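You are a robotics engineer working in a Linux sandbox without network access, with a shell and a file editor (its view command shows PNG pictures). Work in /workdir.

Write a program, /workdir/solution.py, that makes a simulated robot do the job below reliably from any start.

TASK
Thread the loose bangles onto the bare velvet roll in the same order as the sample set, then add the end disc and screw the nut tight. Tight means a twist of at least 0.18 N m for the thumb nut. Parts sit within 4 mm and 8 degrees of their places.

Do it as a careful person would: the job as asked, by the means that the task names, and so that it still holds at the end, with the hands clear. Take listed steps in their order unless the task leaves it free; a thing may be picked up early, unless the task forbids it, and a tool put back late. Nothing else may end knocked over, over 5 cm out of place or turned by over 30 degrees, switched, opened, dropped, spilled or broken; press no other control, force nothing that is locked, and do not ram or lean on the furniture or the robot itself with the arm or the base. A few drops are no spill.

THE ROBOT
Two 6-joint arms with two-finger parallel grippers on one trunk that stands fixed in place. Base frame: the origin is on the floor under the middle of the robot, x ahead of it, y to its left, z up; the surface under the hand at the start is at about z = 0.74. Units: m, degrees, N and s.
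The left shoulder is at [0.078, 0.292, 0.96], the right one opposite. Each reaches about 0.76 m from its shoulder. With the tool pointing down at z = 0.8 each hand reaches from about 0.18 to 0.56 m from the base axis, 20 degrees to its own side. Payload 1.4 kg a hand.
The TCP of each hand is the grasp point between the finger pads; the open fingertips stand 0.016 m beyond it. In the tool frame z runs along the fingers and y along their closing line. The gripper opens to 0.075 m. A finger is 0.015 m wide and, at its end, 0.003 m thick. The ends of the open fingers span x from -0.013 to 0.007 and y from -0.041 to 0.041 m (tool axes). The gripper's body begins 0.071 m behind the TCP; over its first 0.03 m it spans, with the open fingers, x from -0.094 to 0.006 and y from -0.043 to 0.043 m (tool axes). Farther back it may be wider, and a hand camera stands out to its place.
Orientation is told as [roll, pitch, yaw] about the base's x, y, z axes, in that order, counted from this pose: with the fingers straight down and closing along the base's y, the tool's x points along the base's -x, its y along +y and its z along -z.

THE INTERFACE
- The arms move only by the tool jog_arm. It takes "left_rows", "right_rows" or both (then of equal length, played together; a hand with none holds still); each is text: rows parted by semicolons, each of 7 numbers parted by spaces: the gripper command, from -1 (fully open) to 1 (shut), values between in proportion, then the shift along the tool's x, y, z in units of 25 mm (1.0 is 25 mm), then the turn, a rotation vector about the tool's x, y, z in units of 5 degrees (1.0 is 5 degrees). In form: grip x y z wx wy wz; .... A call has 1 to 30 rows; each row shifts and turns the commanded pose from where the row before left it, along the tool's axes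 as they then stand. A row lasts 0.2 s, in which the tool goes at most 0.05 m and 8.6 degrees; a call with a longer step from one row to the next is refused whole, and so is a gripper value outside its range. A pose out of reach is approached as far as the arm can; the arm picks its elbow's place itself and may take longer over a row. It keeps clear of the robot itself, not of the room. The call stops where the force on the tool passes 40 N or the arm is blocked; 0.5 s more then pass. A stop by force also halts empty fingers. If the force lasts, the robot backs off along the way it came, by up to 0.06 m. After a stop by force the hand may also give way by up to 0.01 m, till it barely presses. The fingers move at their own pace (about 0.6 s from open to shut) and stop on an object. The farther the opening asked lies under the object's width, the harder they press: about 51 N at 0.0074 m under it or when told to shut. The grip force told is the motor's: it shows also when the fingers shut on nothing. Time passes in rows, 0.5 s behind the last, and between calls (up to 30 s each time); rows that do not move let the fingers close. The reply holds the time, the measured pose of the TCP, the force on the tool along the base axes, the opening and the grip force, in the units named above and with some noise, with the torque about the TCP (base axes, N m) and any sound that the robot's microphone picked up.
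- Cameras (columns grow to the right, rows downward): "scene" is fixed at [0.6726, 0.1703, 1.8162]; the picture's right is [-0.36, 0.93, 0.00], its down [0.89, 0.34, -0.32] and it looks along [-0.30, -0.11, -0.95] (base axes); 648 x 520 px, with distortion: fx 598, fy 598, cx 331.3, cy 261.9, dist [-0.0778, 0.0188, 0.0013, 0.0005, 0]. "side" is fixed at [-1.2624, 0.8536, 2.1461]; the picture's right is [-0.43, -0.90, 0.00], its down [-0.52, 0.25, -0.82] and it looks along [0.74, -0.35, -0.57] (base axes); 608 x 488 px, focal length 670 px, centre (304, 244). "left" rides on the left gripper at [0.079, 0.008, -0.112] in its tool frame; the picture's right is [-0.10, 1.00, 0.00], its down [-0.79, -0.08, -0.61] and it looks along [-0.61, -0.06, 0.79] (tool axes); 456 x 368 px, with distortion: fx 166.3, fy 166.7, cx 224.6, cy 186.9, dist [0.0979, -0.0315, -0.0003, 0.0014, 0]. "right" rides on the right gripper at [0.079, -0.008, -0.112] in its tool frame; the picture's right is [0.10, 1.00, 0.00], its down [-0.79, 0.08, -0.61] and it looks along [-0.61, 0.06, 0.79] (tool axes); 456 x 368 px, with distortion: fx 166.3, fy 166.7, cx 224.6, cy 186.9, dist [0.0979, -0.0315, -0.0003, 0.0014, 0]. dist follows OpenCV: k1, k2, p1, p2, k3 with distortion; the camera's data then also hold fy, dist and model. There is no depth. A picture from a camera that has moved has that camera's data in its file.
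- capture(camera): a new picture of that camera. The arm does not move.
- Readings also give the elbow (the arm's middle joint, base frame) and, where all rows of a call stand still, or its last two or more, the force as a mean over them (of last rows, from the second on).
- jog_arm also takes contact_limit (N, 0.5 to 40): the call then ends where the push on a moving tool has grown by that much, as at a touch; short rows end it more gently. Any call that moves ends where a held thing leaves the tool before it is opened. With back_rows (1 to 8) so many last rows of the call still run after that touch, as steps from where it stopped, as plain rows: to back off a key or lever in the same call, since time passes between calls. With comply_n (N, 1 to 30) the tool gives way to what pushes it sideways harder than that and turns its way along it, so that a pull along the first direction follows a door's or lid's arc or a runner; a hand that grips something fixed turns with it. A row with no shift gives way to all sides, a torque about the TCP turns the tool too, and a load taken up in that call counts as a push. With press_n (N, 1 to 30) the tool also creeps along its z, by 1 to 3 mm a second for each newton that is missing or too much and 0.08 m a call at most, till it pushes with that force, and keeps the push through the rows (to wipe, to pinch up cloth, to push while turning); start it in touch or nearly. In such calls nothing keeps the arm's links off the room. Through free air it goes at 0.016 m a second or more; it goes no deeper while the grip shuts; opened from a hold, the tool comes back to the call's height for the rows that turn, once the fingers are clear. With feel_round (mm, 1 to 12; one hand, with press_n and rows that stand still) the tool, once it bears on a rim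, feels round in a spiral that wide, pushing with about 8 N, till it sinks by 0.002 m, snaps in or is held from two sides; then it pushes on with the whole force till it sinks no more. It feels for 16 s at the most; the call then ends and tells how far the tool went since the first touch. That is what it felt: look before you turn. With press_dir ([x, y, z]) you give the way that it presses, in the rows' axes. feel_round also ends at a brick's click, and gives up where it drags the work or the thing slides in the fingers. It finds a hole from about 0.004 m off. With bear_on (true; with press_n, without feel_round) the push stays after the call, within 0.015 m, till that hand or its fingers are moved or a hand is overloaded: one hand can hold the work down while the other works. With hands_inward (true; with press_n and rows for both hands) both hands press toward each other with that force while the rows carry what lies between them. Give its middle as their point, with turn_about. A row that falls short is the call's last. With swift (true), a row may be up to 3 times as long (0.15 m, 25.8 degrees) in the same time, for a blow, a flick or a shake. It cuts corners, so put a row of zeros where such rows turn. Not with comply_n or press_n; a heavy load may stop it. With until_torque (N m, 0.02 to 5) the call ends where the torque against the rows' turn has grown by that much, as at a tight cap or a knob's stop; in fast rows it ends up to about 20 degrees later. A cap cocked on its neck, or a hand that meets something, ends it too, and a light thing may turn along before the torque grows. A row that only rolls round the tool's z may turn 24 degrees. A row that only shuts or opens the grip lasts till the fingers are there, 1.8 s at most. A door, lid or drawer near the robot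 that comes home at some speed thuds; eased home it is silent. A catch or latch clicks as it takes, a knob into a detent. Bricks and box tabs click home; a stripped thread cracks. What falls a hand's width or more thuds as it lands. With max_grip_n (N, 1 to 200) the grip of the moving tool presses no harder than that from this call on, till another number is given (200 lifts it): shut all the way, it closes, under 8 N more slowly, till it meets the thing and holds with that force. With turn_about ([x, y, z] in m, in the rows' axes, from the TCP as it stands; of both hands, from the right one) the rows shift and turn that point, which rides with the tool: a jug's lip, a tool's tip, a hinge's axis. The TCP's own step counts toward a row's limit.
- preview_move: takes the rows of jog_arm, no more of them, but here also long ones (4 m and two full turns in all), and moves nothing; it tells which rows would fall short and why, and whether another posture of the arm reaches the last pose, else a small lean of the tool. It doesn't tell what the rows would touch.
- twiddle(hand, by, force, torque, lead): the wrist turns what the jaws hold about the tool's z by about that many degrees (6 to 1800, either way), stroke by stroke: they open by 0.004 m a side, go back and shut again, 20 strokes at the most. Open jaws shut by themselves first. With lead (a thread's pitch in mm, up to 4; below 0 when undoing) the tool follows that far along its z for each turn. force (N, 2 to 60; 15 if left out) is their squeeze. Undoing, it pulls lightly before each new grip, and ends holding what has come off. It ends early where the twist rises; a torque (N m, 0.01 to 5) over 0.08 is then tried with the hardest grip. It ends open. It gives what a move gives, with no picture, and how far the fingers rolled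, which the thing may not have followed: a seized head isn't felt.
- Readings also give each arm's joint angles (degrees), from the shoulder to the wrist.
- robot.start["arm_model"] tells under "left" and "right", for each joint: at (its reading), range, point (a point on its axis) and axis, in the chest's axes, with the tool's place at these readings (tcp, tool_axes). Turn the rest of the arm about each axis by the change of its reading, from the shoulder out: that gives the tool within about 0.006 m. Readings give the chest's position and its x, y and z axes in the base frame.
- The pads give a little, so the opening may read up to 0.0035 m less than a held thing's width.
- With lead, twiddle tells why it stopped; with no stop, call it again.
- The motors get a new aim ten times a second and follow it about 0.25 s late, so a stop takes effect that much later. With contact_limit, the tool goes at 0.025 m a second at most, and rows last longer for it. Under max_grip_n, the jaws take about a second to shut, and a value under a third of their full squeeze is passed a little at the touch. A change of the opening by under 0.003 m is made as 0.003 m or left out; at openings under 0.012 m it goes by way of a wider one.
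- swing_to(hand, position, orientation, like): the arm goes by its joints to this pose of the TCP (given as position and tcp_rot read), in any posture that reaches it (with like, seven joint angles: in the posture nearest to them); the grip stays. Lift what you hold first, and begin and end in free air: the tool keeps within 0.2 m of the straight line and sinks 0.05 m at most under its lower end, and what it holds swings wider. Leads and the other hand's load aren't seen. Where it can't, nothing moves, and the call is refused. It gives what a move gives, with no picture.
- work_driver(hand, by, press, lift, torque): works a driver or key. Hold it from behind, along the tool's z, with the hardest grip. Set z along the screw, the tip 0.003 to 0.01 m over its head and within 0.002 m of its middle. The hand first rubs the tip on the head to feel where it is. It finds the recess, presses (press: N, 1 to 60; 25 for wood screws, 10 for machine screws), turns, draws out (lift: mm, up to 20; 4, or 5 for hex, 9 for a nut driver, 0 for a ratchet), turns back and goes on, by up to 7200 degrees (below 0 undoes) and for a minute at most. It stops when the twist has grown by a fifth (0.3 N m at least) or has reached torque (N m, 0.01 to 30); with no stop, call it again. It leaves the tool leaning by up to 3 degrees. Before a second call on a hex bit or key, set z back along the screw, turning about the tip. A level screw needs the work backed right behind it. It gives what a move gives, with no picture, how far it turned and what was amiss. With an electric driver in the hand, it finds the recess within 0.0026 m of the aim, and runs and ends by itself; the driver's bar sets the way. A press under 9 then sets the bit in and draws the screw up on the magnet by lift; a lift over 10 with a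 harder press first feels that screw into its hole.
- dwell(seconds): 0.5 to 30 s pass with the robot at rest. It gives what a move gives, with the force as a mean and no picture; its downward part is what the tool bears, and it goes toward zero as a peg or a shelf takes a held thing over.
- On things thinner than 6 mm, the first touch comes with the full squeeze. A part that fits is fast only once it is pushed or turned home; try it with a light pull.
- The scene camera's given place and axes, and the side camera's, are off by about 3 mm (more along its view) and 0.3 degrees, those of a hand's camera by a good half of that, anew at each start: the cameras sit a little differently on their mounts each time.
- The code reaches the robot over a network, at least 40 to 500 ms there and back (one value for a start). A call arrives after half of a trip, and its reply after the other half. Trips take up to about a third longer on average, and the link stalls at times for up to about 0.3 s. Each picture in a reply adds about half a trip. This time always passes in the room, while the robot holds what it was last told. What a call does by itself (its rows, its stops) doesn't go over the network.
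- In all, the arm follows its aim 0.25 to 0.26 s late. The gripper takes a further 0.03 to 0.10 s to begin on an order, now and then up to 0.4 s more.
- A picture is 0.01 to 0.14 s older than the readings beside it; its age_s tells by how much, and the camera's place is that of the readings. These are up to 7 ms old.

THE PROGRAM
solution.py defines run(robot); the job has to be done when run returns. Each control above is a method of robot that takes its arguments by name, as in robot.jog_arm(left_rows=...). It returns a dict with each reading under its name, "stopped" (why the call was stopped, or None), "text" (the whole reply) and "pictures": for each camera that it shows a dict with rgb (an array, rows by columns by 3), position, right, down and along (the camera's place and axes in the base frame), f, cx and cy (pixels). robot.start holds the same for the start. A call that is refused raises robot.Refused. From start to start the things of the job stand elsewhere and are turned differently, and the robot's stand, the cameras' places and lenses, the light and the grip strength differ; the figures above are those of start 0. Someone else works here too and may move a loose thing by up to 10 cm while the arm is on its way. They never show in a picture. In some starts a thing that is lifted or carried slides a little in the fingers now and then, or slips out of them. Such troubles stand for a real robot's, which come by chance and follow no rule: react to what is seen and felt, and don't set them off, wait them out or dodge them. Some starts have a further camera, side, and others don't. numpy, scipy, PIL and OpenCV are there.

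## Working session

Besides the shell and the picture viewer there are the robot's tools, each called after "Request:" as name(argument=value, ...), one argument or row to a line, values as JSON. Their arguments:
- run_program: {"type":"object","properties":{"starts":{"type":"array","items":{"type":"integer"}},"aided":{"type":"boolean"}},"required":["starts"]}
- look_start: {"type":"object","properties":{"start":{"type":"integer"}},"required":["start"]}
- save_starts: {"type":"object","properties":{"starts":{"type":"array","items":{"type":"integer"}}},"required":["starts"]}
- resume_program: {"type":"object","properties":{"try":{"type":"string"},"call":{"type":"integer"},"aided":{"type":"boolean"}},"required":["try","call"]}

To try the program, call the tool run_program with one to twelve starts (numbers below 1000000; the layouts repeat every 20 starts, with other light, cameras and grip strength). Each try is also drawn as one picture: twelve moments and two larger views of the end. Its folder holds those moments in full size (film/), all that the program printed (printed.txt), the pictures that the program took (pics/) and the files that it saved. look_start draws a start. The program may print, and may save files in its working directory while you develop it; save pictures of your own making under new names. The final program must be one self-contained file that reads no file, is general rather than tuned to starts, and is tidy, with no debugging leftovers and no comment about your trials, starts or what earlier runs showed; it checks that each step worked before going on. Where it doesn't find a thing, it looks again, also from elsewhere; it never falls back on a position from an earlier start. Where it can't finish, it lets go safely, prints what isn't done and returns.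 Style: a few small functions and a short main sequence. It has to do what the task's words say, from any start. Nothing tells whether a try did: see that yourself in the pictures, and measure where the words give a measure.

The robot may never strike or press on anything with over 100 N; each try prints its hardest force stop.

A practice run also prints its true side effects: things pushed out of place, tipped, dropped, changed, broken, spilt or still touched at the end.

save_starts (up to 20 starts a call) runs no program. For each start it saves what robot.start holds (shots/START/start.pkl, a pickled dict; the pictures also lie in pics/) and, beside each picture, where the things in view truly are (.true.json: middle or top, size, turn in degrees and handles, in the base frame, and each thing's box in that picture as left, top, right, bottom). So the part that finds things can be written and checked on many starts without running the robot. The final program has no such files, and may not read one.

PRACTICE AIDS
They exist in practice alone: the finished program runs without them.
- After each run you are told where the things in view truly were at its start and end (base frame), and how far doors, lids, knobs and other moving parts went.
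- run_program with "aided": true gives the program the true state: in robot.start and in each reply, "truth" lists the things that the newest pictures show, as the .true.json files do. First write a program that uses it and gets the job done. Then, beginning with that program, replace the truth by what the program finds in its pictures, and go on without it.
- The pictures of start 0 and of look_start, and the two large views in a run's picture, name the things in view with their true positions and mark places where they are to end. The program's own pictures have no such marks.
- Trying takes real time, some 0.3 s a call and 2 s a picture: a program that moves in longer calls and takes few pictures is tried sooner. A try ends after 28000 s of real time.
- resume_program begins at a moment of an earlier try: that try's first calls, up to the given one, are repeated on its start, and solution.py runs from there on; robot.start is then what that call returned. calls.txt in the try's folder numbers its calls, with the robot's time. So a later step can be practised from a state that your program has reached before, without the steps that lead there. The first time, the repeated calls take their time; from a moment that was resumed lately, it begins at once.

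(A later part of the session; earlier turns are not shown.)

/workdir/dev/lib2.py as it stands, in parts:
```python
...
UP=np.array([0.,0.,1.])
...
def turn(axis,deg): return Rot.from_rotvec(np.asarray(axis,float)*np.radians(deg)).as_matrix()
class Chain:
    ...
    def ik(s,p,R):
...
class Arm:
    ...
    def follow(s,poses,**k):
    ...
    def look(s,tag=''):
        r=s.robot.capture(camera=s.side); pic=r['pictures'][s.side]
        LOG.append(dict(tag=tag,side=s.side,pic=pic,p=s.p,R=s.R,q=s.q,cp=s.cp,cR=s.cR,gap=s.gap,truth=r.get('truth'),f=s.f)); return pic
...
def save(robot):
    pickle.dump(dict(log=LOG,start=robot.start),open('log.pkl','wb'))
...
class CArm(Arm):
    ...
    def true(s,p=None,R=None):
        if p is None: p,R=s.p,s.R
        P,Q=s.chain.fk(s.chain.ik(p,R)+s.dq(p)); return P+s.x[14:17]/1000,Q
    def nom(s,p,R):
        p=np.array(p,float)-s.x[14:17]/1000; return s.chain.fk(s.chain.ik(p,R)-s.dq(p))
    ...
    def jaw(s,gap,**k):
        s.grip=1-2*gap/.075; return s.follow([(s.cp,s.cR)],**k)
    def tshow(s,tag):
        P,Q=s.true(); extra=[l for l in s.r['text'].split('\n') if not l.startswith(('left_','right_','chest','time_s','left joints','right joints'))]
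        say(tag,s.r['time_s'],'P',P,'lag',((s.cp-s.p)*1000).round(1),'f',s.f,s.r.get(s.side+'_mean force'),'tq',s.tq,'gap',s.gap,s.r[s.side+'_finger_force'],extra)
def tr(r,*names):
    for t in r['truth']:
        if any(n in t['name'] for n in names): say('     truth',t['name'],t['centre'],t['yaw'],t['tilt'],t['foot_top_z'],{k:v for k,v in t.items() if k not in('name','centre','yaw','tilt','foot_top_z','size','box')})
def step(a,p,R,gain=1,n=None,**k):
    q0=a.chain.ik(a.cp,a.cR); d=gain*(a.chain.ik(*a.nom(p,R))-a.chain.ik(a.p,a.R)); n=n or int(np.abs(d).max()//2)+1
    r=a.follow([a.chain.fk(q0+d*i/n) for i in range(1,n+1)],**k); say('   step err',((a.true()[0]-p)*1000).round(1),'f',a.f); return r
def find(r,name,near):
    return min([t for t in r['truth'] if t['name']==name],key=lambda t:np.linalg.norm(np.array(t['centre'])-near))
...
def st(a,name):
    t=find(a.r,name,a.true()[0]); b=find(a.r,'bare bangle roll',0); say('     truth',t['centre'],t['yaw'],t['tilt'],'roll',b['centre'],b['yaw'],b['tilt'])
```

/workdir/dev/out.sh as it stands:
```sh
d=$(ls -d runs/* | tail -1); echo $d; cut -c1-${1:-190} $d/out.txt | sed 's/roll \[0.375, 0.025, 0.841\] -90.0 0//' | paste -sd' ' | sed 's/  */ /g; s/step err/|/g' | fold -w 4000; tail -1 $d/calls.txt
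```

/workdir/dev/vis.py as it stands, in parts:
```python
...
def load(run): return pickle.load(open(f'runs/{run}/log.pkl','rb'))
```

```bash
cd /workdir
python3 - <<'E'
import pickle
s=pickle.load(open('/workdir/shots/0/start.pkl','rb'))
open('/workdir/dev/lib2.py','a').write(f'''
MODEL0={s['arm_model']!r}
def resumed(robot):
    robot.start.setdefault('arm_model',MODEL0)
def spin(a,c,deg,dz=0,rate=5,**k):
    n=int(np.ceil(abs(deg)/rate)); p,R=a.true(a.cp,a.cR)
    return a.follow([a.nom(c+turn(UP,deg*i/n)@(p-c)+UP*dz*i/n,turn(UP,deg*i/n)@R) for i in range(1,n+1)],**k)
''')
E
cat dev/lib2.py > solution.py; cat >> solution.py <<'E'
def run(robot):
  try:
    resumed(robot); a=CArm(robot,'left'); a.grip=1-2*.023/.075; name='thumb nut'; roll=np.array([.375,.025,0])
    p,R=a.true()
    for k in range(7):
        p[2]-=.002; step(a,p,R); a.look('down'); st(a,name)
        if a.f[2]>5: break
    a.tshow('seated')
    for k in range(3):
        spin(a,roll,-20); a.tshow('turn'); a.look('turn'); st(a,name)
    for k in range(3):
        a.jaw(.04); a.tshow('open'); st(a,name); spin(a,roll,100 if k else 110); a.tshow('back'); a.look('back'); st(a,name); a.jaw(.023); a.tshow('shut'); st(a,name)
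        spin(a,roll,-100); a.tshow('turn'); a.look('turn'); st(a,name)
    save(robot)
  except Exception as e:
    save(robot); raise
E
```

```text
(no output)
```

Request:
resume_program(
  try="runs/008_start0",
  call=115,
  aided=true,
)

```text
start 0: the program ran to its end; ended at 210 s after 38 calls; force stops 0; side effects: set knob is still touched; picture: runs/009_start0/film.png
truly, at the start (base frame, m): bare bangle roll middle [0.375, 0.025, 0.841], turned -90.0 degrees; gold chain bangle middle [0.238, -0.109, 0.756], turned -123.0 degrees; teal silk bangle middle [0.321, 0.429, 0.746], turned 128.0 degrees; pearl bangle middle [0.352, -0.334, 0.753], turned -178.0 degrees; blue silk bangle middle [0.268, 0.146, 0.757], turned -173.0 degrees; green silk bangle middle [0.345, -0.18, 0.756], turned -90.0 degrees; broad ruby bangle middle [0.498, 0.164, 0.762], turned 31.0 degrees; green silk bangle middle [0.245, 0.325, 0.756], turned -90.0 degrees; blue silk bangle middle [0.395, -0.076, 0.757], turned -2.0 degrees; pearl bangle middle [0.361, 0.165, 0.756], turned 161.0 degrees; teal silk bangle middle [0.245, -0.275, 0.757], turned -90.0 degrees; gold chain bangle middle [0.24, 0.245, 0.756], turned 98.0 degrees; end disc middle [0.424, 0.319, 0.756], turned 116.0 degrees; thumb nut middle [0.245, 0.025, 0.761], turned -90.0 degrees; sample bangle set middle [0.444, -0.19, 0.847], turned -90.0 degrees; bangle set board middle [0.345, 0.025, 0.745], turned -90.0 degrees
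truly, at the end (base frame, m): bare bangle roll middle [0.375, 0.024, 0.841], turned -92.0 degrees; gold chain bangle middle [0.238, -0.109, 0.756], turned -123.0 degrees; teal silk bangle middle [0.321, 0.429, 0.746], turned 128.0 degrees; pearl bangle middle [0.352, -0.334, 0.753], turned -178.0 degrees; blue silk bangle middle [0.375, 0.024, 0.789], turned -177.0 degrees; green silk bangle middle [0.345, -0.18, 0.756], turned -90.0 degrees; broad ruby bangle middle [0.498, 0.164, 0.762], turned 31.0 degrees; green silk bangle middle [0.245, 0.325, 0.756], turned -90.0 degrees; blue silk bangle middle [0.395, -0.076, 0.757], turned -2.0 degrees; pearl bangle middle [0.376, 0.025, 0.778], turned 153.0 degrees; teal silk bangle middle [0.245, -0.275, 0.757], turned -90.0 degrees; gold chain bangle middle [0.24, 0.245, 0.756], turned 98.0 degrees; end disc middle [0.374, 0.025, 0.918], turned 111.0 degrees; thumb nut middle [0.375, 0.024, 0.939], turned -72.0 degrees; bangle set board middle [0.345, 0.025, 0.745], turned -90.0 degrees; sample bangle set middle [0.444, -0.19, 0.847], turned -90.0 degrees
```

```bash
cd /workdir; bash dev/out.sh
```

```text
runs/009_start0
 | [-0.2 -0.3 2. ] f [-0.4 0. 0. ] truth [0.375, 0.025, 0.95] -76.0 1 | [ 0.5 -1.1 2.5] f [1. 0.5 0.4] truth [0.375, 0.024, 0.948] -76.0 1 | [ 0.3 0.1 -1.9] f [ 1.8 -1.5 -0.2] truth [0.375, 0.025, 0.942] -76.0 1 | [-0.4 0.2 -1.2] f [ 1. -0.6 0.8] truth [0.375, 0.025, 0.94] -76.0 0 | [-0.1 0.4 0.7] f [ 1.6 -0.2 0.5] truth [0.375, 0.025, 0.94] -76.0 0 | [0. 0.2 2.5] f [ 1.9 -0.9 2.2] truth [0.375, 0.025, 0.94] -76.0 0 | [-0.3 -0.1 4.4] f [ 1. -0.3 4.4] truth [0.375, 0.025, 0.94] -76.0 0 seated 162.2 P [0.3751 0.0265 0.9472] lag [-0.3 0.6 -8.1] f [ 1. -0.3 4.4] None tq [-0.1 0.17 -0.01] gap 0.0275 30.2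 [] turn 164.3 P [0.3753 0.0266 0.9472] lag [ 0.2 0.5 -7.8] f [-0.2 -0.4 5.9] None tq [-0.14 0.27 0.05] gap 0.0275 30.2 [] truth [0.375, 0.025, 0.94] -95.0 0 turn 166.7 P [0.3755 0.0266 0.947 ] lag [ 0.6 0.3 -7.4] f [0.8 1.3 1.5] None tq [-0.02 0.42 0.01] gap 0.0276 30.4 [] truth [0.375, 0.025, 0.94] -115.0 0 turn 168.8 P [0.3768 0.0264 0.9469] lag [-0.1 -0. -7.2] f [0.1 0.1 2.6] None tq [0.09 0.35 0.04] gap 0.0276 31.0 [] truth [0.375, 0.025, 0.94] -135.0 0 open 170.5 P [0.3771 0.0264 0.9454] lag [-0.4 -0. -5.7] f [-1.1 1. 0.1] [-1.21, 1.28, -0.46] tq [0.05 0.01 0. ] gap 0.0396 0.1 [] truth [0.375, 0.025, 0.94] -135.0 0 back 175.7 P [0.3738 0.0259 0.9443] lag [-0.7 0.2 -4.3] f [-0.9 2. -0.6] None tq [-0.03 0.01 0.01] gap 0.0396 0.0 [] truth [0.375, 0.025, 0.94] -135.0 0 shut 177.4 P [0.3738 0.0244 0.9444] lag [-0.7 1.7 -4.4] f [ 0.5 -0.5 0.7] [-0.48, 0.07, 0.13] tq [ 0.09 0.13 -0.01] gap 0.0274 29.7 [] truth [0.375, 0.025, 0.94] -135.0 0 turn 182.2 P [0.3762 0.0271 0.9443] lag [ 0.2 -0.4 -4.2] f [-0.9 1.3 1.3] None tq [-0.02 0.37 0.04] gap 0.0275 30.3 [] truth [0.375, 0.025, 0.94] 126.0 0 open 184.2 P [0.3767 0.0271 0.9442] lag [-0.3 -0.4 -4.2] f [-0.6 0.9 -1.1] [-1.03, 1.39, -0.58] tq [ 0. 0.01 -0.01] gap 0.0395 0.0 [] truth [0.375, 0.025, 0.94] 126.0 0 back 189.0 P [0.3731 0.0256 0.9438] lag [-0. 0.4 -3.5] f [-1.9 0.9 -0.6] None tq [-0.02 0. -0.02] gap 0.0395 0.1 [] truth [0.375, 0.025, 0.94] 126.0 0 shut 190.8 P [0.3735 0.0242 0.9438] lag [-0.4 1.8 -3.5] f [-1.1 0.7 0.2] [-1.55, 0.99, -0.06] tq [-0.05 -0.01 0. ] gap 0.0276 30.1 [] truth [0.375, 0.025, 0.94] 126.0 0 turn 195.6 P [0.3761 0.027 0.9437] lag [ 0.1 -0.3 -3.3] f [0. 0.2 1.3] None tq [0. 0.39 0.06] gap 0.0276 30.2 [] truth [0.375, 0.025, 0.94] 28.0 0 roll [0.375, 0.025, 0.841] -91.0 0 open 197.3 P [0.3764 0.027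 0.9438] lag [-0.1 -0.3 -3.4] f [ 0.1 0.6 -0.4] [-0.18, 0.74, -0.38] tq [0.01 0. 0.03] gap 0.0396 0.0 [] truth [0.376, 0.025, 0.939] 27.0 0 roll [0.376, 0.025, 0.841] -91.0 0 back 202.2 P [0.3736 0.0242 0.9445] lag [-0.5 1.7 -3.8] f [ 0.8 -0.2 -0.3] None tq [-0.02 0.02 0.02] gap 0.0396 0.0 [] truth [0.376, 0.025, 0.939] 27.0 0 roll [0.376, 0.025, 0.841] -91.0 0 shut 204.0 P [0.3742 0.0246 0.9442] lag [-1.1 1.4 -3.5] f [-1.6 2.2 0.1] [-1.07, 1.14, 0.1] tq [0.07 0. 0.05] gap 0.0273 25.0 [] truth [0.376, 0.025, 0.939] 27.0 0 roll [0.376, 0.025, 0.841] -91.0 0 turn 208.9 P [0.3761 0.0269 0.9442] lag [ 0.1 -0.2 -3.4] f [0.9 1.1 2.4] None tq [-0.02 0.39 0.05] gap 0.0273 25.2 [] truth [0.375, 0.024, 0.939] -72.0 0 roll [0.375, 0.024, 0.841] -92.0 0
153 209.2 s capture
```

```bash
cd /workdir; ls; ls dev runs; cat dev/kin.py
```

```text
dev
pics
runs
shots
solution.py
start0
view
dev:
cal.py
cal2.py
crop.py
det.py
fit.py
kin.py
lib0.py
lib1.py
lib2.py
mont.py
out.sh
sheet.py
summ.py
t1.py
t2.py
t3.py
t4.py
t5.py
t6.py
v1.py
vis.py

runs:
002_start0
003_start0
003_start7
004_start0
004_start9
006_start0
007_start0
008_start0
009_start0
import numpy as np
from scipy.spatial.transform import Rotation as Rot
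UP=np.array([0.,0.,1.])
def unit(v): return v/np.linalg.norm(v,axis=-1,keepdims=True)
def turn(axis,deg): return Rot.from_rotvec(np.asarray(axis,float)*np.radians(deg)).as_matrix()
class Chain:
    def __init__(s,model,chest):
        use=[i for i,a in enumerate(model['axis']) if any(a)]; s.use=use
        s.at=np.array(model['at'])[use]; s.lo,s.hi=np.array(model['range'])[use].T
        s.point=np.array(model['point'])[use]+chest; s.axis=unit(np.array(model['axis'])[use])
        s.tcp=np.array(model['tcp'])+chest; s.R=Rot.from_matrix(np.array(model['tool_axes']).T).as_matrix()
        P,A=s.point,s.axis
        wrist=P[5]+A[5]*((P[4]-P[5])@A[5])
        s.wrist=s.R.T@(wrist-s.tcp)
        s.out=np.linalg.norm((P[1]-P[0])[:2]); s.upper,s.fore,s.neck=(np.linalg.norm(v) for v in(P[2]-P[1],P[3]-P[2],wrist-P[3]))
        out=np.cross(A[1],UP)
        s.sign=np.array([A[0][2],1,1,1,np.sign(A[4]@out),np.sign(A[5]@s.R[:,2])])
        s.zero=0; s.zero=s.at-s.ik(s.tcp,s.R)
    def fk(s,q):
        p,R=s.tcp,s.R
        for i in range(5,-1,-1):
            T=turn(s.axis[i],q[i]-s.at[i]); p=s.point[i]+T@(p-s.point[i]); R=T@R
        return p,R
    def ik(s,p,R):
        w=p+R@s.wrist-s.point[0]
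        az=np.arctan2(w[...,1],w[...,0]); o=np.stack([np.cos(az),np.sin(az),0*az],-1); n=np.cross(UP,o)
        t=R[...,2]; side=np.arcsin((t*n).sum(-1)); lean=np.arctan2((t*o).sum(-1),-t[...,2])
        r=np.hypot(w[...,0],w[...,1])-s.out-s.neck*np.sin(lean); z=w[...,2]+s.point[0,2]-s.point[1,2]+s.neck*np.cos(lean)
        d=np.hypot(r,z)
        with np.errstate(invalid='ignore'):
            up=np.arctan2(z,r)+np.arccos((d*d+s.upper**2-s.fore**2)/(2*d*s.upper))
            bend=np.arccos((d*d-s.upper**2-s.fore**2)/(2*s.upper*s.fore))
        a5=o*np.cos(lean)[...,None]+UP*np.sin(lean)[...,None]
        roll=np.arctan2((a5*R[...,1]).sum(-1),-(a5*R[...,0]).sum(-1))
        return s.zero+s.sign*np.degrees(np.stack([az,-up,bend,up-bend-lean,side,roll],-1))
    def margin(s,p,R):
        q=s.ik(p,R); return np.nan_to_num(np.minimum(q-s.lo,s.hi-q).min(-1),nan=-99)
```

```bash
cd /workdir; cat dev/lib2.py; echo ------; diff <(cat dev/lib2.py) solution.py
```

```text
import numpy as np
from scipy.spatial.transform import Rotation as Rot
UP=np.array([0.,0.,1.])
def unit(v): return v/np.linalg.norm(v,axis=-1,keepdims=True)
def turn(axis,deg): return Rot.from_rotvec(np.asarray(axis,float)*np.radians(deg)).as_matrix()
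class Chain:
    def __init__(s,model,chest):
        use=[i for i,a in enumerate(model['axis']) if any(a)]; s.use=use
        s.at=np.array(model['at'])[use]; s.lo,s.hi=np.array(model['range'])[use].T
        s.point=np.array(model['point'])[use]+chest; s.axis=unit(np.array(model['axis'])[use])
        s.tcp=np.array(model['tcp'])+chest; s.R=Rot.from_matrix(np.array(model['tool_axes']).T).as_matrix()
        P,A=s.point,s.axis
        wrist=P[5]+A[5]*((P[4]-P[5])@A[5])
        s.wrist=s.R.T@(wrist-s.tcp)
        s.out=np.linalg.norm((P[1]-P[0])[:2]); s.upper,s.fore,s.neck=(np.linalg.norm(v) for v in(P[2]-P[1],P[3]-P[2],wrist-P[3]))
        out=np.cross(A[1],UP)
        s.sign=np.array([A[0][2],1,1,1,np.sign(A[4]@out),np.sign(A[5]@s.R[:,2])])
        s.zero=0; s.zero=s.at-s.ik(s.tcp,s.R)
    def fk(s,q):
        p,R=s.tcp,s.R
        for i in range(5,-1,-1):
            T=turn(s.axis[i],q[i]-s.at[i]); p=s.point[i]+T@(p-s.point[i]); R=T@R
        return p,R
    def ik(s,p,R):
        w=p+R@s.wrist-s.point[0]
        az=np.arctan2(w[...,1],w[...,0]); o=np.stack([np.cos(az),np.sin(az),0*az],-1); n=np.cross(UP,o)
        t=R[...,2]; side=np.arcsin((t*n).sum(-1)); lean=np.arctan2((t*o).sum(-1),-t[...,2])
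        r=np.hypot(w[...,0],w[...,1])-s.out-s.neck*np.sin(lean); z=w[...,2]+s.point[0,2]-s.point[1,2]+s.neck*np.cos(lean)
        d=np.hypot(r,z)
        with np.errstate(invalid='ignore'):
            up=np.arctan2(z,r)+np.arccos((d*d+s.upper**2-s.fore**2)/(2*d*s.upper))
            bend=np.arccos((d*d-s.upper**2-s.fore**2)/(2*s.upper*s.fore))
        a5=o*np.cos(lean)[...,None]+UP*np.sin(lean)[...,None]
        roll=np.arctan2((a5*R[...,1]).sum(-1),-(a5*R[...,0]).sum(-1))
        return s.zero+s.sign*np.degrees(np.stack([az,-up,bend,up-bend-lean,side,roll],-1))
    def margin(s,p,R):
        q=s.ik(p,R); return np.nan_to_num(np.minimum(q-s.lo,s.hi-q).min(-1),nan=-99)
import pickle, cv2
R0=np.diag([-1.,1.,-1.])
def rpy(r,p,y): return Rot.from_euler('xyz',[r,p,y],degrees=True).as_matrix()@R0
LOG=[]; OUT=open('out.txt','w')
np.set_printoptions(precision=4,suppress=True,linewidth=220)
def say(*a): print(*a,file=OUT,flush=True)
class Arm:
    def __init__(s,robot,side):
        s.robot=robot; s.side=side; s.grip=-1; s.read(robot.start); s.cp=s.p.copy(); s.cR=s.R.copy()
        s.chain=Chain(robot.start['arm_model'][side],np.array(robot.start['chest position'])); s.sg=1 if side=='left' else -1
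    def read(s,r):
        s.r=r; s.p=np.array(r[s.side+'_position']); s.R=rpy(*r[s.side+'_tcp_rot']); s.q=np.array(r[s.side+'_joint angles'])
        s.f=np.array(r[s.side+'_force']); s.gap=r[s.side+'_finger_gap']; s.tq=np.array(r[s.side+'_torque'])
    def follow(s,poses,**k):
        rows=[]; p0,R0_=s.cp,s.cR
        for p,R in poses:
            rows.append([s.grip,*(R0_.T@(p-p0)/0.025),*(Rot.from_matrix(R0_.T@R).as_rotvec(degrees=True)/5)]); p0,R0_=p,R
        for i in range(0,len(rows),30):
            txt=';'.join(' '.join('%.4f'%v for v in r) for r in rows[i:i+30])
            r=s.robot.jog_arm(**{s.side+'_rows':txt},**k); s.read(r)
            if r['stopped']:
                say('STOP',r['stopped']); s.cp=s.p.copy(); s.cR=s.R.copy(); return r
        s.cp,s.cR=poses[-1]; return r
    def move(s,p,R=None,step=0.03,deg=6,**k):
        p=np.array(p,float); R=s.cR if R is None else R
        w=Rot.from_matrix(s.cR.T@R).as_rotvec(); d=p-s.cp
        n=int(max(1,np.ceil(np.linalg.norm(d)/step),np.ceil(np.degrees(np.linalg.norm(w))/deg)))
        poses=[(s.cp+d*i/n,s.cR@Rot.from_rotvec(w*i/n).as_matrix()) for i in range(1,n+1)]
        assert min(s.chain.margin(*x) for x in poses)>1, ('unreachable',p)
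        return s.follow(poses,**k)
    def swing(s,p,R):
        q0,q1=s.chain.ik(s.cp,s.cR),s.chain.ik(np.array(p,float),R); assert s.chain.margin(np.array(p,float),R)>1,('unreachable',p)
        n=int(max(2,np.ceil(np.abs(q1-q0).sum()/7)))
        return s.follow([s.chain.fk(q0+(q1-q0)*i/n) for i in range(1,n+1)])
    def az(s,p): d=np.array(p)-s.chain.point[0]; return np.degrees(np.arctan2(d[1],d[0]))
    def easy(s,p,yaw=None,lean0=0):
        yaw=s.az(p) if yaw is None else yaw
        for lean in range(lean0,80,2):
            R=rpy(0,-lean,yaw)
            if s.chain.margin(np.array(p,float),R)>6: return R
    def hop(s,p,R,z=1.0):
        for x in (s.cp,p):
            v=np.array([x[0],x[1],max(z,x[2])]); yaw=np.degrees(np.arctan2(*( (-(s.cR if x is s.cp else R)[0,1]),(s.cR if x is s.cp else R)[1,1])))
            if x[2]<z: s.swing(v,s.easy(v,yaw))
        s.swing(p,R)
    def park(s):
        v=[0.2,s.sg*0.52,1.0]; s.hop(np.array(v),s.easy(v,s.sg*30))
    def look(s,tag=''):
        r=s.robot.capture(camera=s.side); pic=r['pictures'][s.side]
        LOG.append(dict(tag=tag,side=s.side,pic=pic,p=s.p,R=s.R,q=s.q,cp=s.cp,cR=s.cR,gap=s.gap,truth=r.get('truth'),f=s.f)); return pic
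    def show(s,tag=''):
        say(tag,s.r['time_s'],'p',s.p,'err',np.round((s.p-s.cp)*1000,1),'rerr',np.round(Rot.from_matrix(s.R@s.cR.T).as_rotvec(degrees=True),1),'f',s.f,'tq',s.tq,'gap',s.gap,s.r[s.side+'_finger_force'],s.r['stopped'])
def things(truth):
    T={}
    for t in truth: T.setdefault(t['name'],[]).append(t)
    return T
def scene(robot,cam='scene'):
    r=robot.capture(camera=cam); LOG.append(dict(tag=cam,side=cam,pic=r['pictures'][cam],truth=r.get('truth')))
def save(robot):
    pickle.dump(dict(log=LOG,start=robot.start),open('log.pkl','wb'))
CAL0={'left':[-0.21, -0.48, 1.01, -4.76, -1.29, 0.51, -1.29, -1.06, 0.11, -0.05, 0.2, 0.18, 0.43, -0.01, -14.99, 2.3, 3.96],
'right':[-0.46, 0.14, 0.27, 1.83, -1.8, -3.87, 2.39, -0.24, -6.2, 0.18, -0.02, -0.03, 0.49, -0.13, 10.92, 0.14, -1.07]}
class CArm(Arm):
    def __init__(s,robot,side,cal=CAL0):
        s.x=np.array(cal[side]); super().__init__(robot,side)
    def dq(s,p):
        d=s.x[:6].copy(); k=(np.hypot(*(p-s.chain.point[0])[:2])-.35)/.15; d[1:3]+=s.x[12:14]*k; return d
    def true(s,p=None,R=None):
        if p is None: p,R=s.p,s.R
        P,Q=s.chain.fk(s.chain.ik(p,R)+s.dq(p)); return P+s.x[14:17]/1000,Q
    def nom(s,p,R):
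        p=np.array(p,float)-s.x[14:17]/1000; return s.chain.fk(s.chain.ik(p,R)-s.dq(p))
    def tmove(s,p,R,**k): return s.move(*s.nom(p,R),**k)
    def thop(s,p,R,z=.99): return s.hop(*s.nom(p,R),z)
    def settle(s,p,R,n=4,gain=1,verbose=False):
        goal=s.chain.ik(*s.nom(p,R))
        for k in range(n):
            err=goal-s.chain.ik(s.p,s.R); P,Q=s.true()
            if verbose: say('  settle',k,((P-p)*1000).round(1),err.round(2),(s.chain.ik(s.cp,s.cR)-s.chain.ik(s.p,s.R)).round(2))
            if np.linalg.norm(P-p)<.0004: break
            s.follow([s.chain.fk(s.chain.ik(s.cp,s.cR)+gain*err)])
    def jaw(s,gap,**k):
        s.grip=1-2*gap/.075; return s.follow([(s.cp,s.cR)],**k)
    def tshow(s,tag):
        P,Q=s.true(); extra=[l for l in s.r['text'].split('\n') if not l.startswith(('left_','right_','chest','time_s','left joints','right joints'))]
        say(tag,s.r['time_s'],'P',P,'lag',((s.cp-s.p)*1000).round(1),'f',s.f,s.r.get(s.side+'_mean force'),'tq',s.tq,'gap',s.gap,s.r[s.side+'_finger_force'],extra)
def tr(r,*names):
    for t in r['truth']:
        if any(n in t['name'] for n in names): say('     truth',t['name'],t['centre'],t['yaw'],t['tilt'],t['foot_top_z'],{k:v for k,v in t.items() if k not in('name','centre','yaw','tilt','foot_top_z','size','box')})
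def step(a,p,R,gain=1,n=None,**k):
    q0=a.chain.ik(a.cp,a.cR); d=gain*(a.chain.ik(*a.nom(p,R))-a.chain.ik(a.p,a.R)); n=n or int(np.abs(d).max()//2)+1
    r=a.follow([a.chain.fk(q0+d*i/n) for i in range(1,n+1)],**k); say('   step err',((a.true()[0]-p)*1000).round(1),'f',a.f); return r
def find(r,name,near):
    return min([t for t in r['truth'] if t['name']==name],key=lambda t:np.linalg.norm(np.array(t['centre'])-near))
def pick(a,robot,name,c,R,gap,lift,**k):
    p=np.array([c[0],c[1],.751+lift+.016])-R[:,2]*[1,1,0]*.012
    a.thop(p+[0,0,.04],R)
    for z in(.025,.012,.004,0): step(a,p+[0,0,z],R)
    a.jaw(gap,**k); a.follow([(a.cp,a.cR)]*3); a.tshow('shut'); a.look('shut')
    a.tmove(p+[0,0,.04],R); a.tshow('up'); r=robot.capture(camera=a.side); a.look('up')
    P,Q=a.true(); off=Q.T@(np.array(find(r,name,P)['centre'])-P); say('in hand',off); return off
def st(a,name):
    t=find(a.r,name,a.true()[0]); b=find(a.r,'bare bangle roll',0); say('     truth',t['centre'],t['yaw'],t['tilt'],'roll',b['centre'],b['yaw'],b['tilt'])

MODEL0={'left': {'at': [23.95, 4.1, 0.0, 91.52, 85.26, 89.67, 23.79], 'range': [[-148.0, 173.0], [-88.0, 118.0], [0.0, 0.0], [2.0, 175.0], [-88.0, 88.0], [2.0, 178.0], [-118.0, 118.0]], 'point': [[0.06, 0.3, -0.0409], [0.0783, 0.2919, 0.0], [0.0783, 0.2919, 0.0], [0.0955, 0.2842, 0.2633], [0.3238, 0.1828, 0.299], [0.3588, 0.1673, 0.2244], [0.3221, 0.1834, 0.1897]], 'axis': [[0.0, 0.0, -1.0], [0.4059, 0.9139, 0.0], [0.0, 0.0, 0.0], [0.4059, 0.9139, 0.0], [0.4059, 0.9139, 0.0], [0.9138, -0.4058, -0.0155], [0.0165, -0.0011, 0.9999]], 'slides': [False, False, False, False, False, False, False], 'tcp': [0.276, 0.1836, 0.0595], 'tool_axes': [[-0.9999, 0.0026, 0.0165], [0.0026, 1.0, 0.001], [-0.0165, 0.0011, -0.9999]]}, 'right': {'at': [41.39, 12.1, 0.0,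 82.15, 85.43, 89.5, 41.23], 'range': [[-148.0, 173.0], [-88.0, 118.0], [0.0, 0.0], [2.0, 175.0], [-88.0, 88.0], [2.0, 178.0], [-118.0, 118.0]], 'point': [[0.06, -0.3, -0.0409], [0.075, -0.2868, 0.0], [0.075, -0.2868, 0.0], [0.1165, -0.2502, 0.2581], [0.3032, -0.0857, 0.2998], [0.3331, -0.0593, 0.226], [0.3034, -0.0851, 0.1905]], 'axis': [[0.0, 0.0, 1.0], [-0.6611, 0.7503, 0.0], [0.0, 0.0, 0.0], [-0.6611, 0.7503, 0.0], [-0.6611, 0.7503, 0.0], [-0.7503, -0.6611, -0.0056], [-0.0016, 0.0103, -0.9999]], 'slides': [False, False, False, False, False, False, False], 'tcp': [0.2592, -0.0838, 0.0596], 'tool_axes': [[-1.0, -0.0027, 0.0016], [-0.0027, 0.9999, 0.0103], [-0.0016, 0.0103, -0.9999]]}}
def resumed(robot):
    robot.start.setdefault('arm_model',MODEL0)
def spin(a,c,deg,dz=0,rate=5,**k):
    n=int(np.ceil(abs(deg)/rate)); p,R=a.true(a.cp,a.cR)
    return a.follow([a.nom(c+turn(UP,deg*i/n)@(p-c)+UP*dz*i/n,turn(UP,deg*i/n)@R) for i in range(1,n+1)],**k)
------
147a148,163
> def run(robot):
>   try:
>     resumed(robot); a=CArm(robot,'left'); a.grip=1-2*.023/.075; name='thumb nut'; roll=np.array([.375,.025,0])
>     p,R=a.true()
>     for k in range(7):
>         p[2]-=.002; step(a,p,R); a.look('down'); st(a,name)
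>         if a.f[2]>5: break
>     a.tshow('seated')
>     for k in range(3):
>         spin(a,roll,-20); a.tshow('turn'); a.look('turn'); st(a,name)
>     for k in range(3):
>         a.jaw(.04); a.tshow('open'); st(a,name); spin(a,roll,100 if k else 110); a.tshow('back'); a.look('back'); st(a,name); a.jaw(.023); a.tshow('shut'); st(a,name)
>         spin(a,roll,-100); a.tshow('turn'); a.look('turn'); st(a,name)
>     save(robot)
>   except Exception as e:
>     save(robot); raise
```

```bash
cd /workdir; cat runs/009_start0/out.txt | cut -c1-260; ls runs/009_start0; tail -30 runs/009_start0/calls.txt | cut -c1-200
```

```text
   step err [-0.2 -0.3  2. ] f [-0.4  0.   0. ]
     truth [0.375, 0.025, 0.95] -76.0 1 roll [0.375, 0.025, 0.841] -90.0 0
   step err [ 0.5 -1.1  2.5] f [1.  0.5 0.4]
     truth [0.375, 0.024, 0.948] -76.0 1 roll [0.375, 0.025, 0.841] -90.0 0
   step err [ 0.3  0.1 -1.9] f [ 1.8 -1.5 -0.2]
     truth [0.375, 0.025, 0.942] -76.0 1 roll [0.375, 0.025, 0.841] -90.0 0
   step err [-0.4  0.2 -1.2] f [ 1.  -0.6  0.8]
     truth [0.375, 0.025, 0.94] -76.0 0 roll [0.375, 0.025, 0.841] -90.0 0
   step err [-0.1  0.4  0.7] f [ 1.6 -0.2  0.5]
     truth [0.375, 0.025, 0.94] -76.0 0 roll [0.375, 0.025, 0.841] -90.0 0
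   step err [0.  0.2 2.5] f [ 1.9 -0.9  2.2]
     truth [0.375, 0.025, 0.94] -76.0 0 roll [0.375, 0.025, 0.841] -90.0 0
   step err [-0.3 -0.1  4.4] f [ 1.  -0.3  4.4]
     truth [0.375, 0.025, 0.94] -76.0 0 roll [0.375, 0.025, 0.841] -90.0 0
seated 162.2 P [0.3751 0.0265 0.9472] lag [-0.3  0.6 -8.1] f [ 1.  -0.3  4.4] None tq [-0.1   0.17 -0.01] gap 0.0275 30.2 []
turn 164.3 P [0.3753 0.0266 0.9472] lag [ 0.2  0.5 -7.8] f [-0.2 -0.4  5.9] None tq [-0.14  0.27  0.05] gap 0.0275 30.2 []
     truth [0.375, 0.025, 0.94] -95.0 0 roll [0.375, 0.025, 0.841] -90.0 0
turn 166.7 P [0.3755 0.0266 0.947 ] lag [ 0.6  0.3 -7.4] f [0.8 1.3 1.5] None tq [-0.02  0.42  0.01] gap 0.0276 30.4 []
     truth [0.375, 0.025, 0.94] -115.0 0 roll [0.375, 0.025, 0.841] -90.0 0
turn 168.8 P [0.3768 0.0264 0.9469] lag [-0.1 -0.  -7.2] f [0.1 0.1 2.6] None tq [0.09 0.35 0.04] gap 0.0276 31.0 []
     truth [0.375, 0.025, 0.94] -135.0 0 roll [0.375, 0.025, 0.841] -90.0 0
open 170.5 P [0.3771 0.0264 0.9454] lag [-0.4 -0.  -5.7] f [-1.1  1.   0.1] [-1.21, 1.28, -0.46] tq [0.05 0.01 0.  ] gap 0.0396 0.1 []
     truth [0.375, 0.025, 0.94] -135.0 0 roll [0.375, 0.025, 0.841] -90.0 0
back 175.7 P [0.3738 0.0259 0.9443] lag [-0.7  0.2 -4.3] f [-0.9  2.  -0.6] None tq [-0.03  0.01  0.01] gap 0.0396 0.0 []
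     truth [0.375, 0.025, 0.94] -135.0 0 roll [0.375, 0.025, 0.841] -90.0 0
shut 177.4 P [0.3738 0.0244 0.9444] lag [-0.7  1.7 -4.4] f [ 0.5 -0.5  0.7] [-0.48, 0.07, 0.13] tq [ 0.09  0.13 -0.01] gap 0.0274 29.7 []
     truth [0.375, 0.025, 0.94] -135.0 0 roll [0.375, 0.025, 0.841] -90.0 0
turn 182.2 P [0.3762 0.0271 0.9443] lag [ 0.2 -0.4 -4.2] f [-0.9  1.3  1.3] None tq [-0.02  0.37  0.04] gap 0.0275 30.3 []
     truth [0.375, 0.025, 0.94] 126.0 0 roll [0.375, 0.025, 0.841] -90.0 0
open 184.2 P [0.3767 0.0271 0.9442] lag [-0.3 -0.4 -4.2] f [-0.6  0.9 -1.1] [-1.03, 1.39, -0.58] tq [ 0.    0.01 -0.01] gap 0.0395 0.0 []
     truth [0.375, 0.025, 0.94] 126.0 0 roll [0.375, 0.025, 0.841] -90.0 0
back 189.0 P [0.3731 0.0256 0.9438] lag [-0.   0.4 -3.5] f [-1.9  0.9 -0.6] None tq [-0.02  0.   -0.02] gap 0.0395 0.1 []
     truth [0.375, 0.025, 0.94] 126.0 0 roll [0.375, 0.025, 0.841] -90.0 0
shut 190.8 P [0.3735 0.0242 0.9438] lag [-0.4  1.8 -3.5] f [-1.1  0.7  0.2] [-1.55, 0.99, -0.06] tq [-0.05 -0.01  0.  ] gap 0.0276 30.1 []
     truth [0.375, 0.025, 0.94] 126.0 0 roll [0.375, 0.025, 0.841] -90.0 0
turn 195.6 P [0.3761 0.027  0.9437] lag [ 0.1 -0.3 -3.3] f [0.  0.2 1.3] None tq [0.   0.39 0.06] gap 0.0276 30.2 []
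     truth [0.375, 0.025, 0.94] 28.0 0 roll [0.375, 0.025, 0.841] -91.0 0
open 197.3 P [0.3764 0.027  0.9438] lag [-0.1 -0.3 -3.4] f [ 0.1  0.6 -0.4] [-0.18, 0.74, -0.38] tq [0.01 0.   0.03] gap 0.0396 0.0 []
     truth [0.376, 0.025, 0.939] 27.0 0 roll [0.376, 0.025, 0.841] -91.0 0
back 202.2 P [0.3736 0.0242 0.9445] lag [-0.5  1.7 -3.8] f [ 0.8 -0.2 -0.3] None tq [-0.02  0.02  0.02] gap 0.0396 0.0 []
     truth [0.376, 0.025, 0.939] 27.0 0 roll [0.376, 0.025, 0.841] -91.0 0
shut 204.0 P [0.3742 0.0246 0.9442] lag [-1.1  1.4 -3.5] f [-1.6  2.2  0.1] [-1.07, 1.14, 0.1] tq [0.07 0.   0.05] gap 0.0273 25.0 []
     truth [0.376, 0.025, 0.939] 27.0 0 roll [0.376, 0.025, 0.841] -91.0 0
turn 208.9 P [0.3761 0.0269 0.9442] lag [ 0.1 -0.2 -3.4] f [0.9 1.1 2.4] None tq [-0.02  0.39  0.05] gap 0.0273 25.2 []
     truth [0.375, 0.024, 0.939] -72.0 0 roll [0.375, 0.024, 0.841] -92.0 0
calls.txt
film
film.png
log.pkl
out.txt
pics
printed.txt
solution.py
124 159.1 s jog_arm
125 159.4 s capture
126 160.6 s jog_arm
127 160.9 s capture
128 162.2 s jog_arm
129 162.6 s capture
130 164.3 s jog_arm
131 164.7 s capture
132 166.7 s jog_arm
133 167.0 s capture
134 168.8 s jog_arm
135 169.1 s capture
136 170.5 s jog_arm
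137 175.7 s jog_arm
138 176.0 s capture
139 177.4 s jog_arm
140 182.2 s jog_arm
141 182.6 s capture
142 184.2 s jog_arm
143 189.0 s jog_arm
144 189.3 s capture
145 190.8 s jog_arm
146 195.6 s jog_arm
147 195.9 s capture
148 197.3 s jog_arm
149 202.2 s jog_arm
150 202.5 s capture
151 204.0 s jog_arm
152 208.9 s jog_arm
153 209.2 s capture
```

View /workdir/start0/pics/000_scene.png

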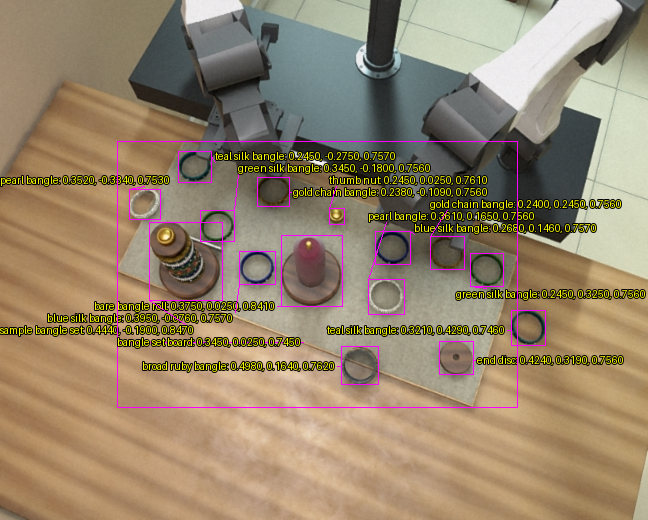

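```bash
cd /workdir; cat dev/lib2.py > solution.py; cat >> solution.py <<'EOF'
def run(robot):
  try:
    resumed(robot); a=CArm(robot,'left'); a.grip=1-2*.023/.075; name='thumb nut'; roll=np.array([.375,.0245,0])
    for k in range(22):
        a.jaw(.04); spin(a,roll,100,rate=8); a.jaw(.023)
        spin(a,roll,-100,dz=-.0003,rate=8); a.tshow('turn'); r=robot.capture(camera='scene'); a.r=dict(a.r,truth=r['truth']); st(a,name); tr(r,'thumb nut','disc')
        b=find(r,'bare bangle roll',0)
        if abs(b['yaw']+92)>40: break
    a.look('end'); a.jaw(.05)
    save(robot)
  except Exception as e:
    save(robot); raise
EOF
```

```text
(no output)
```

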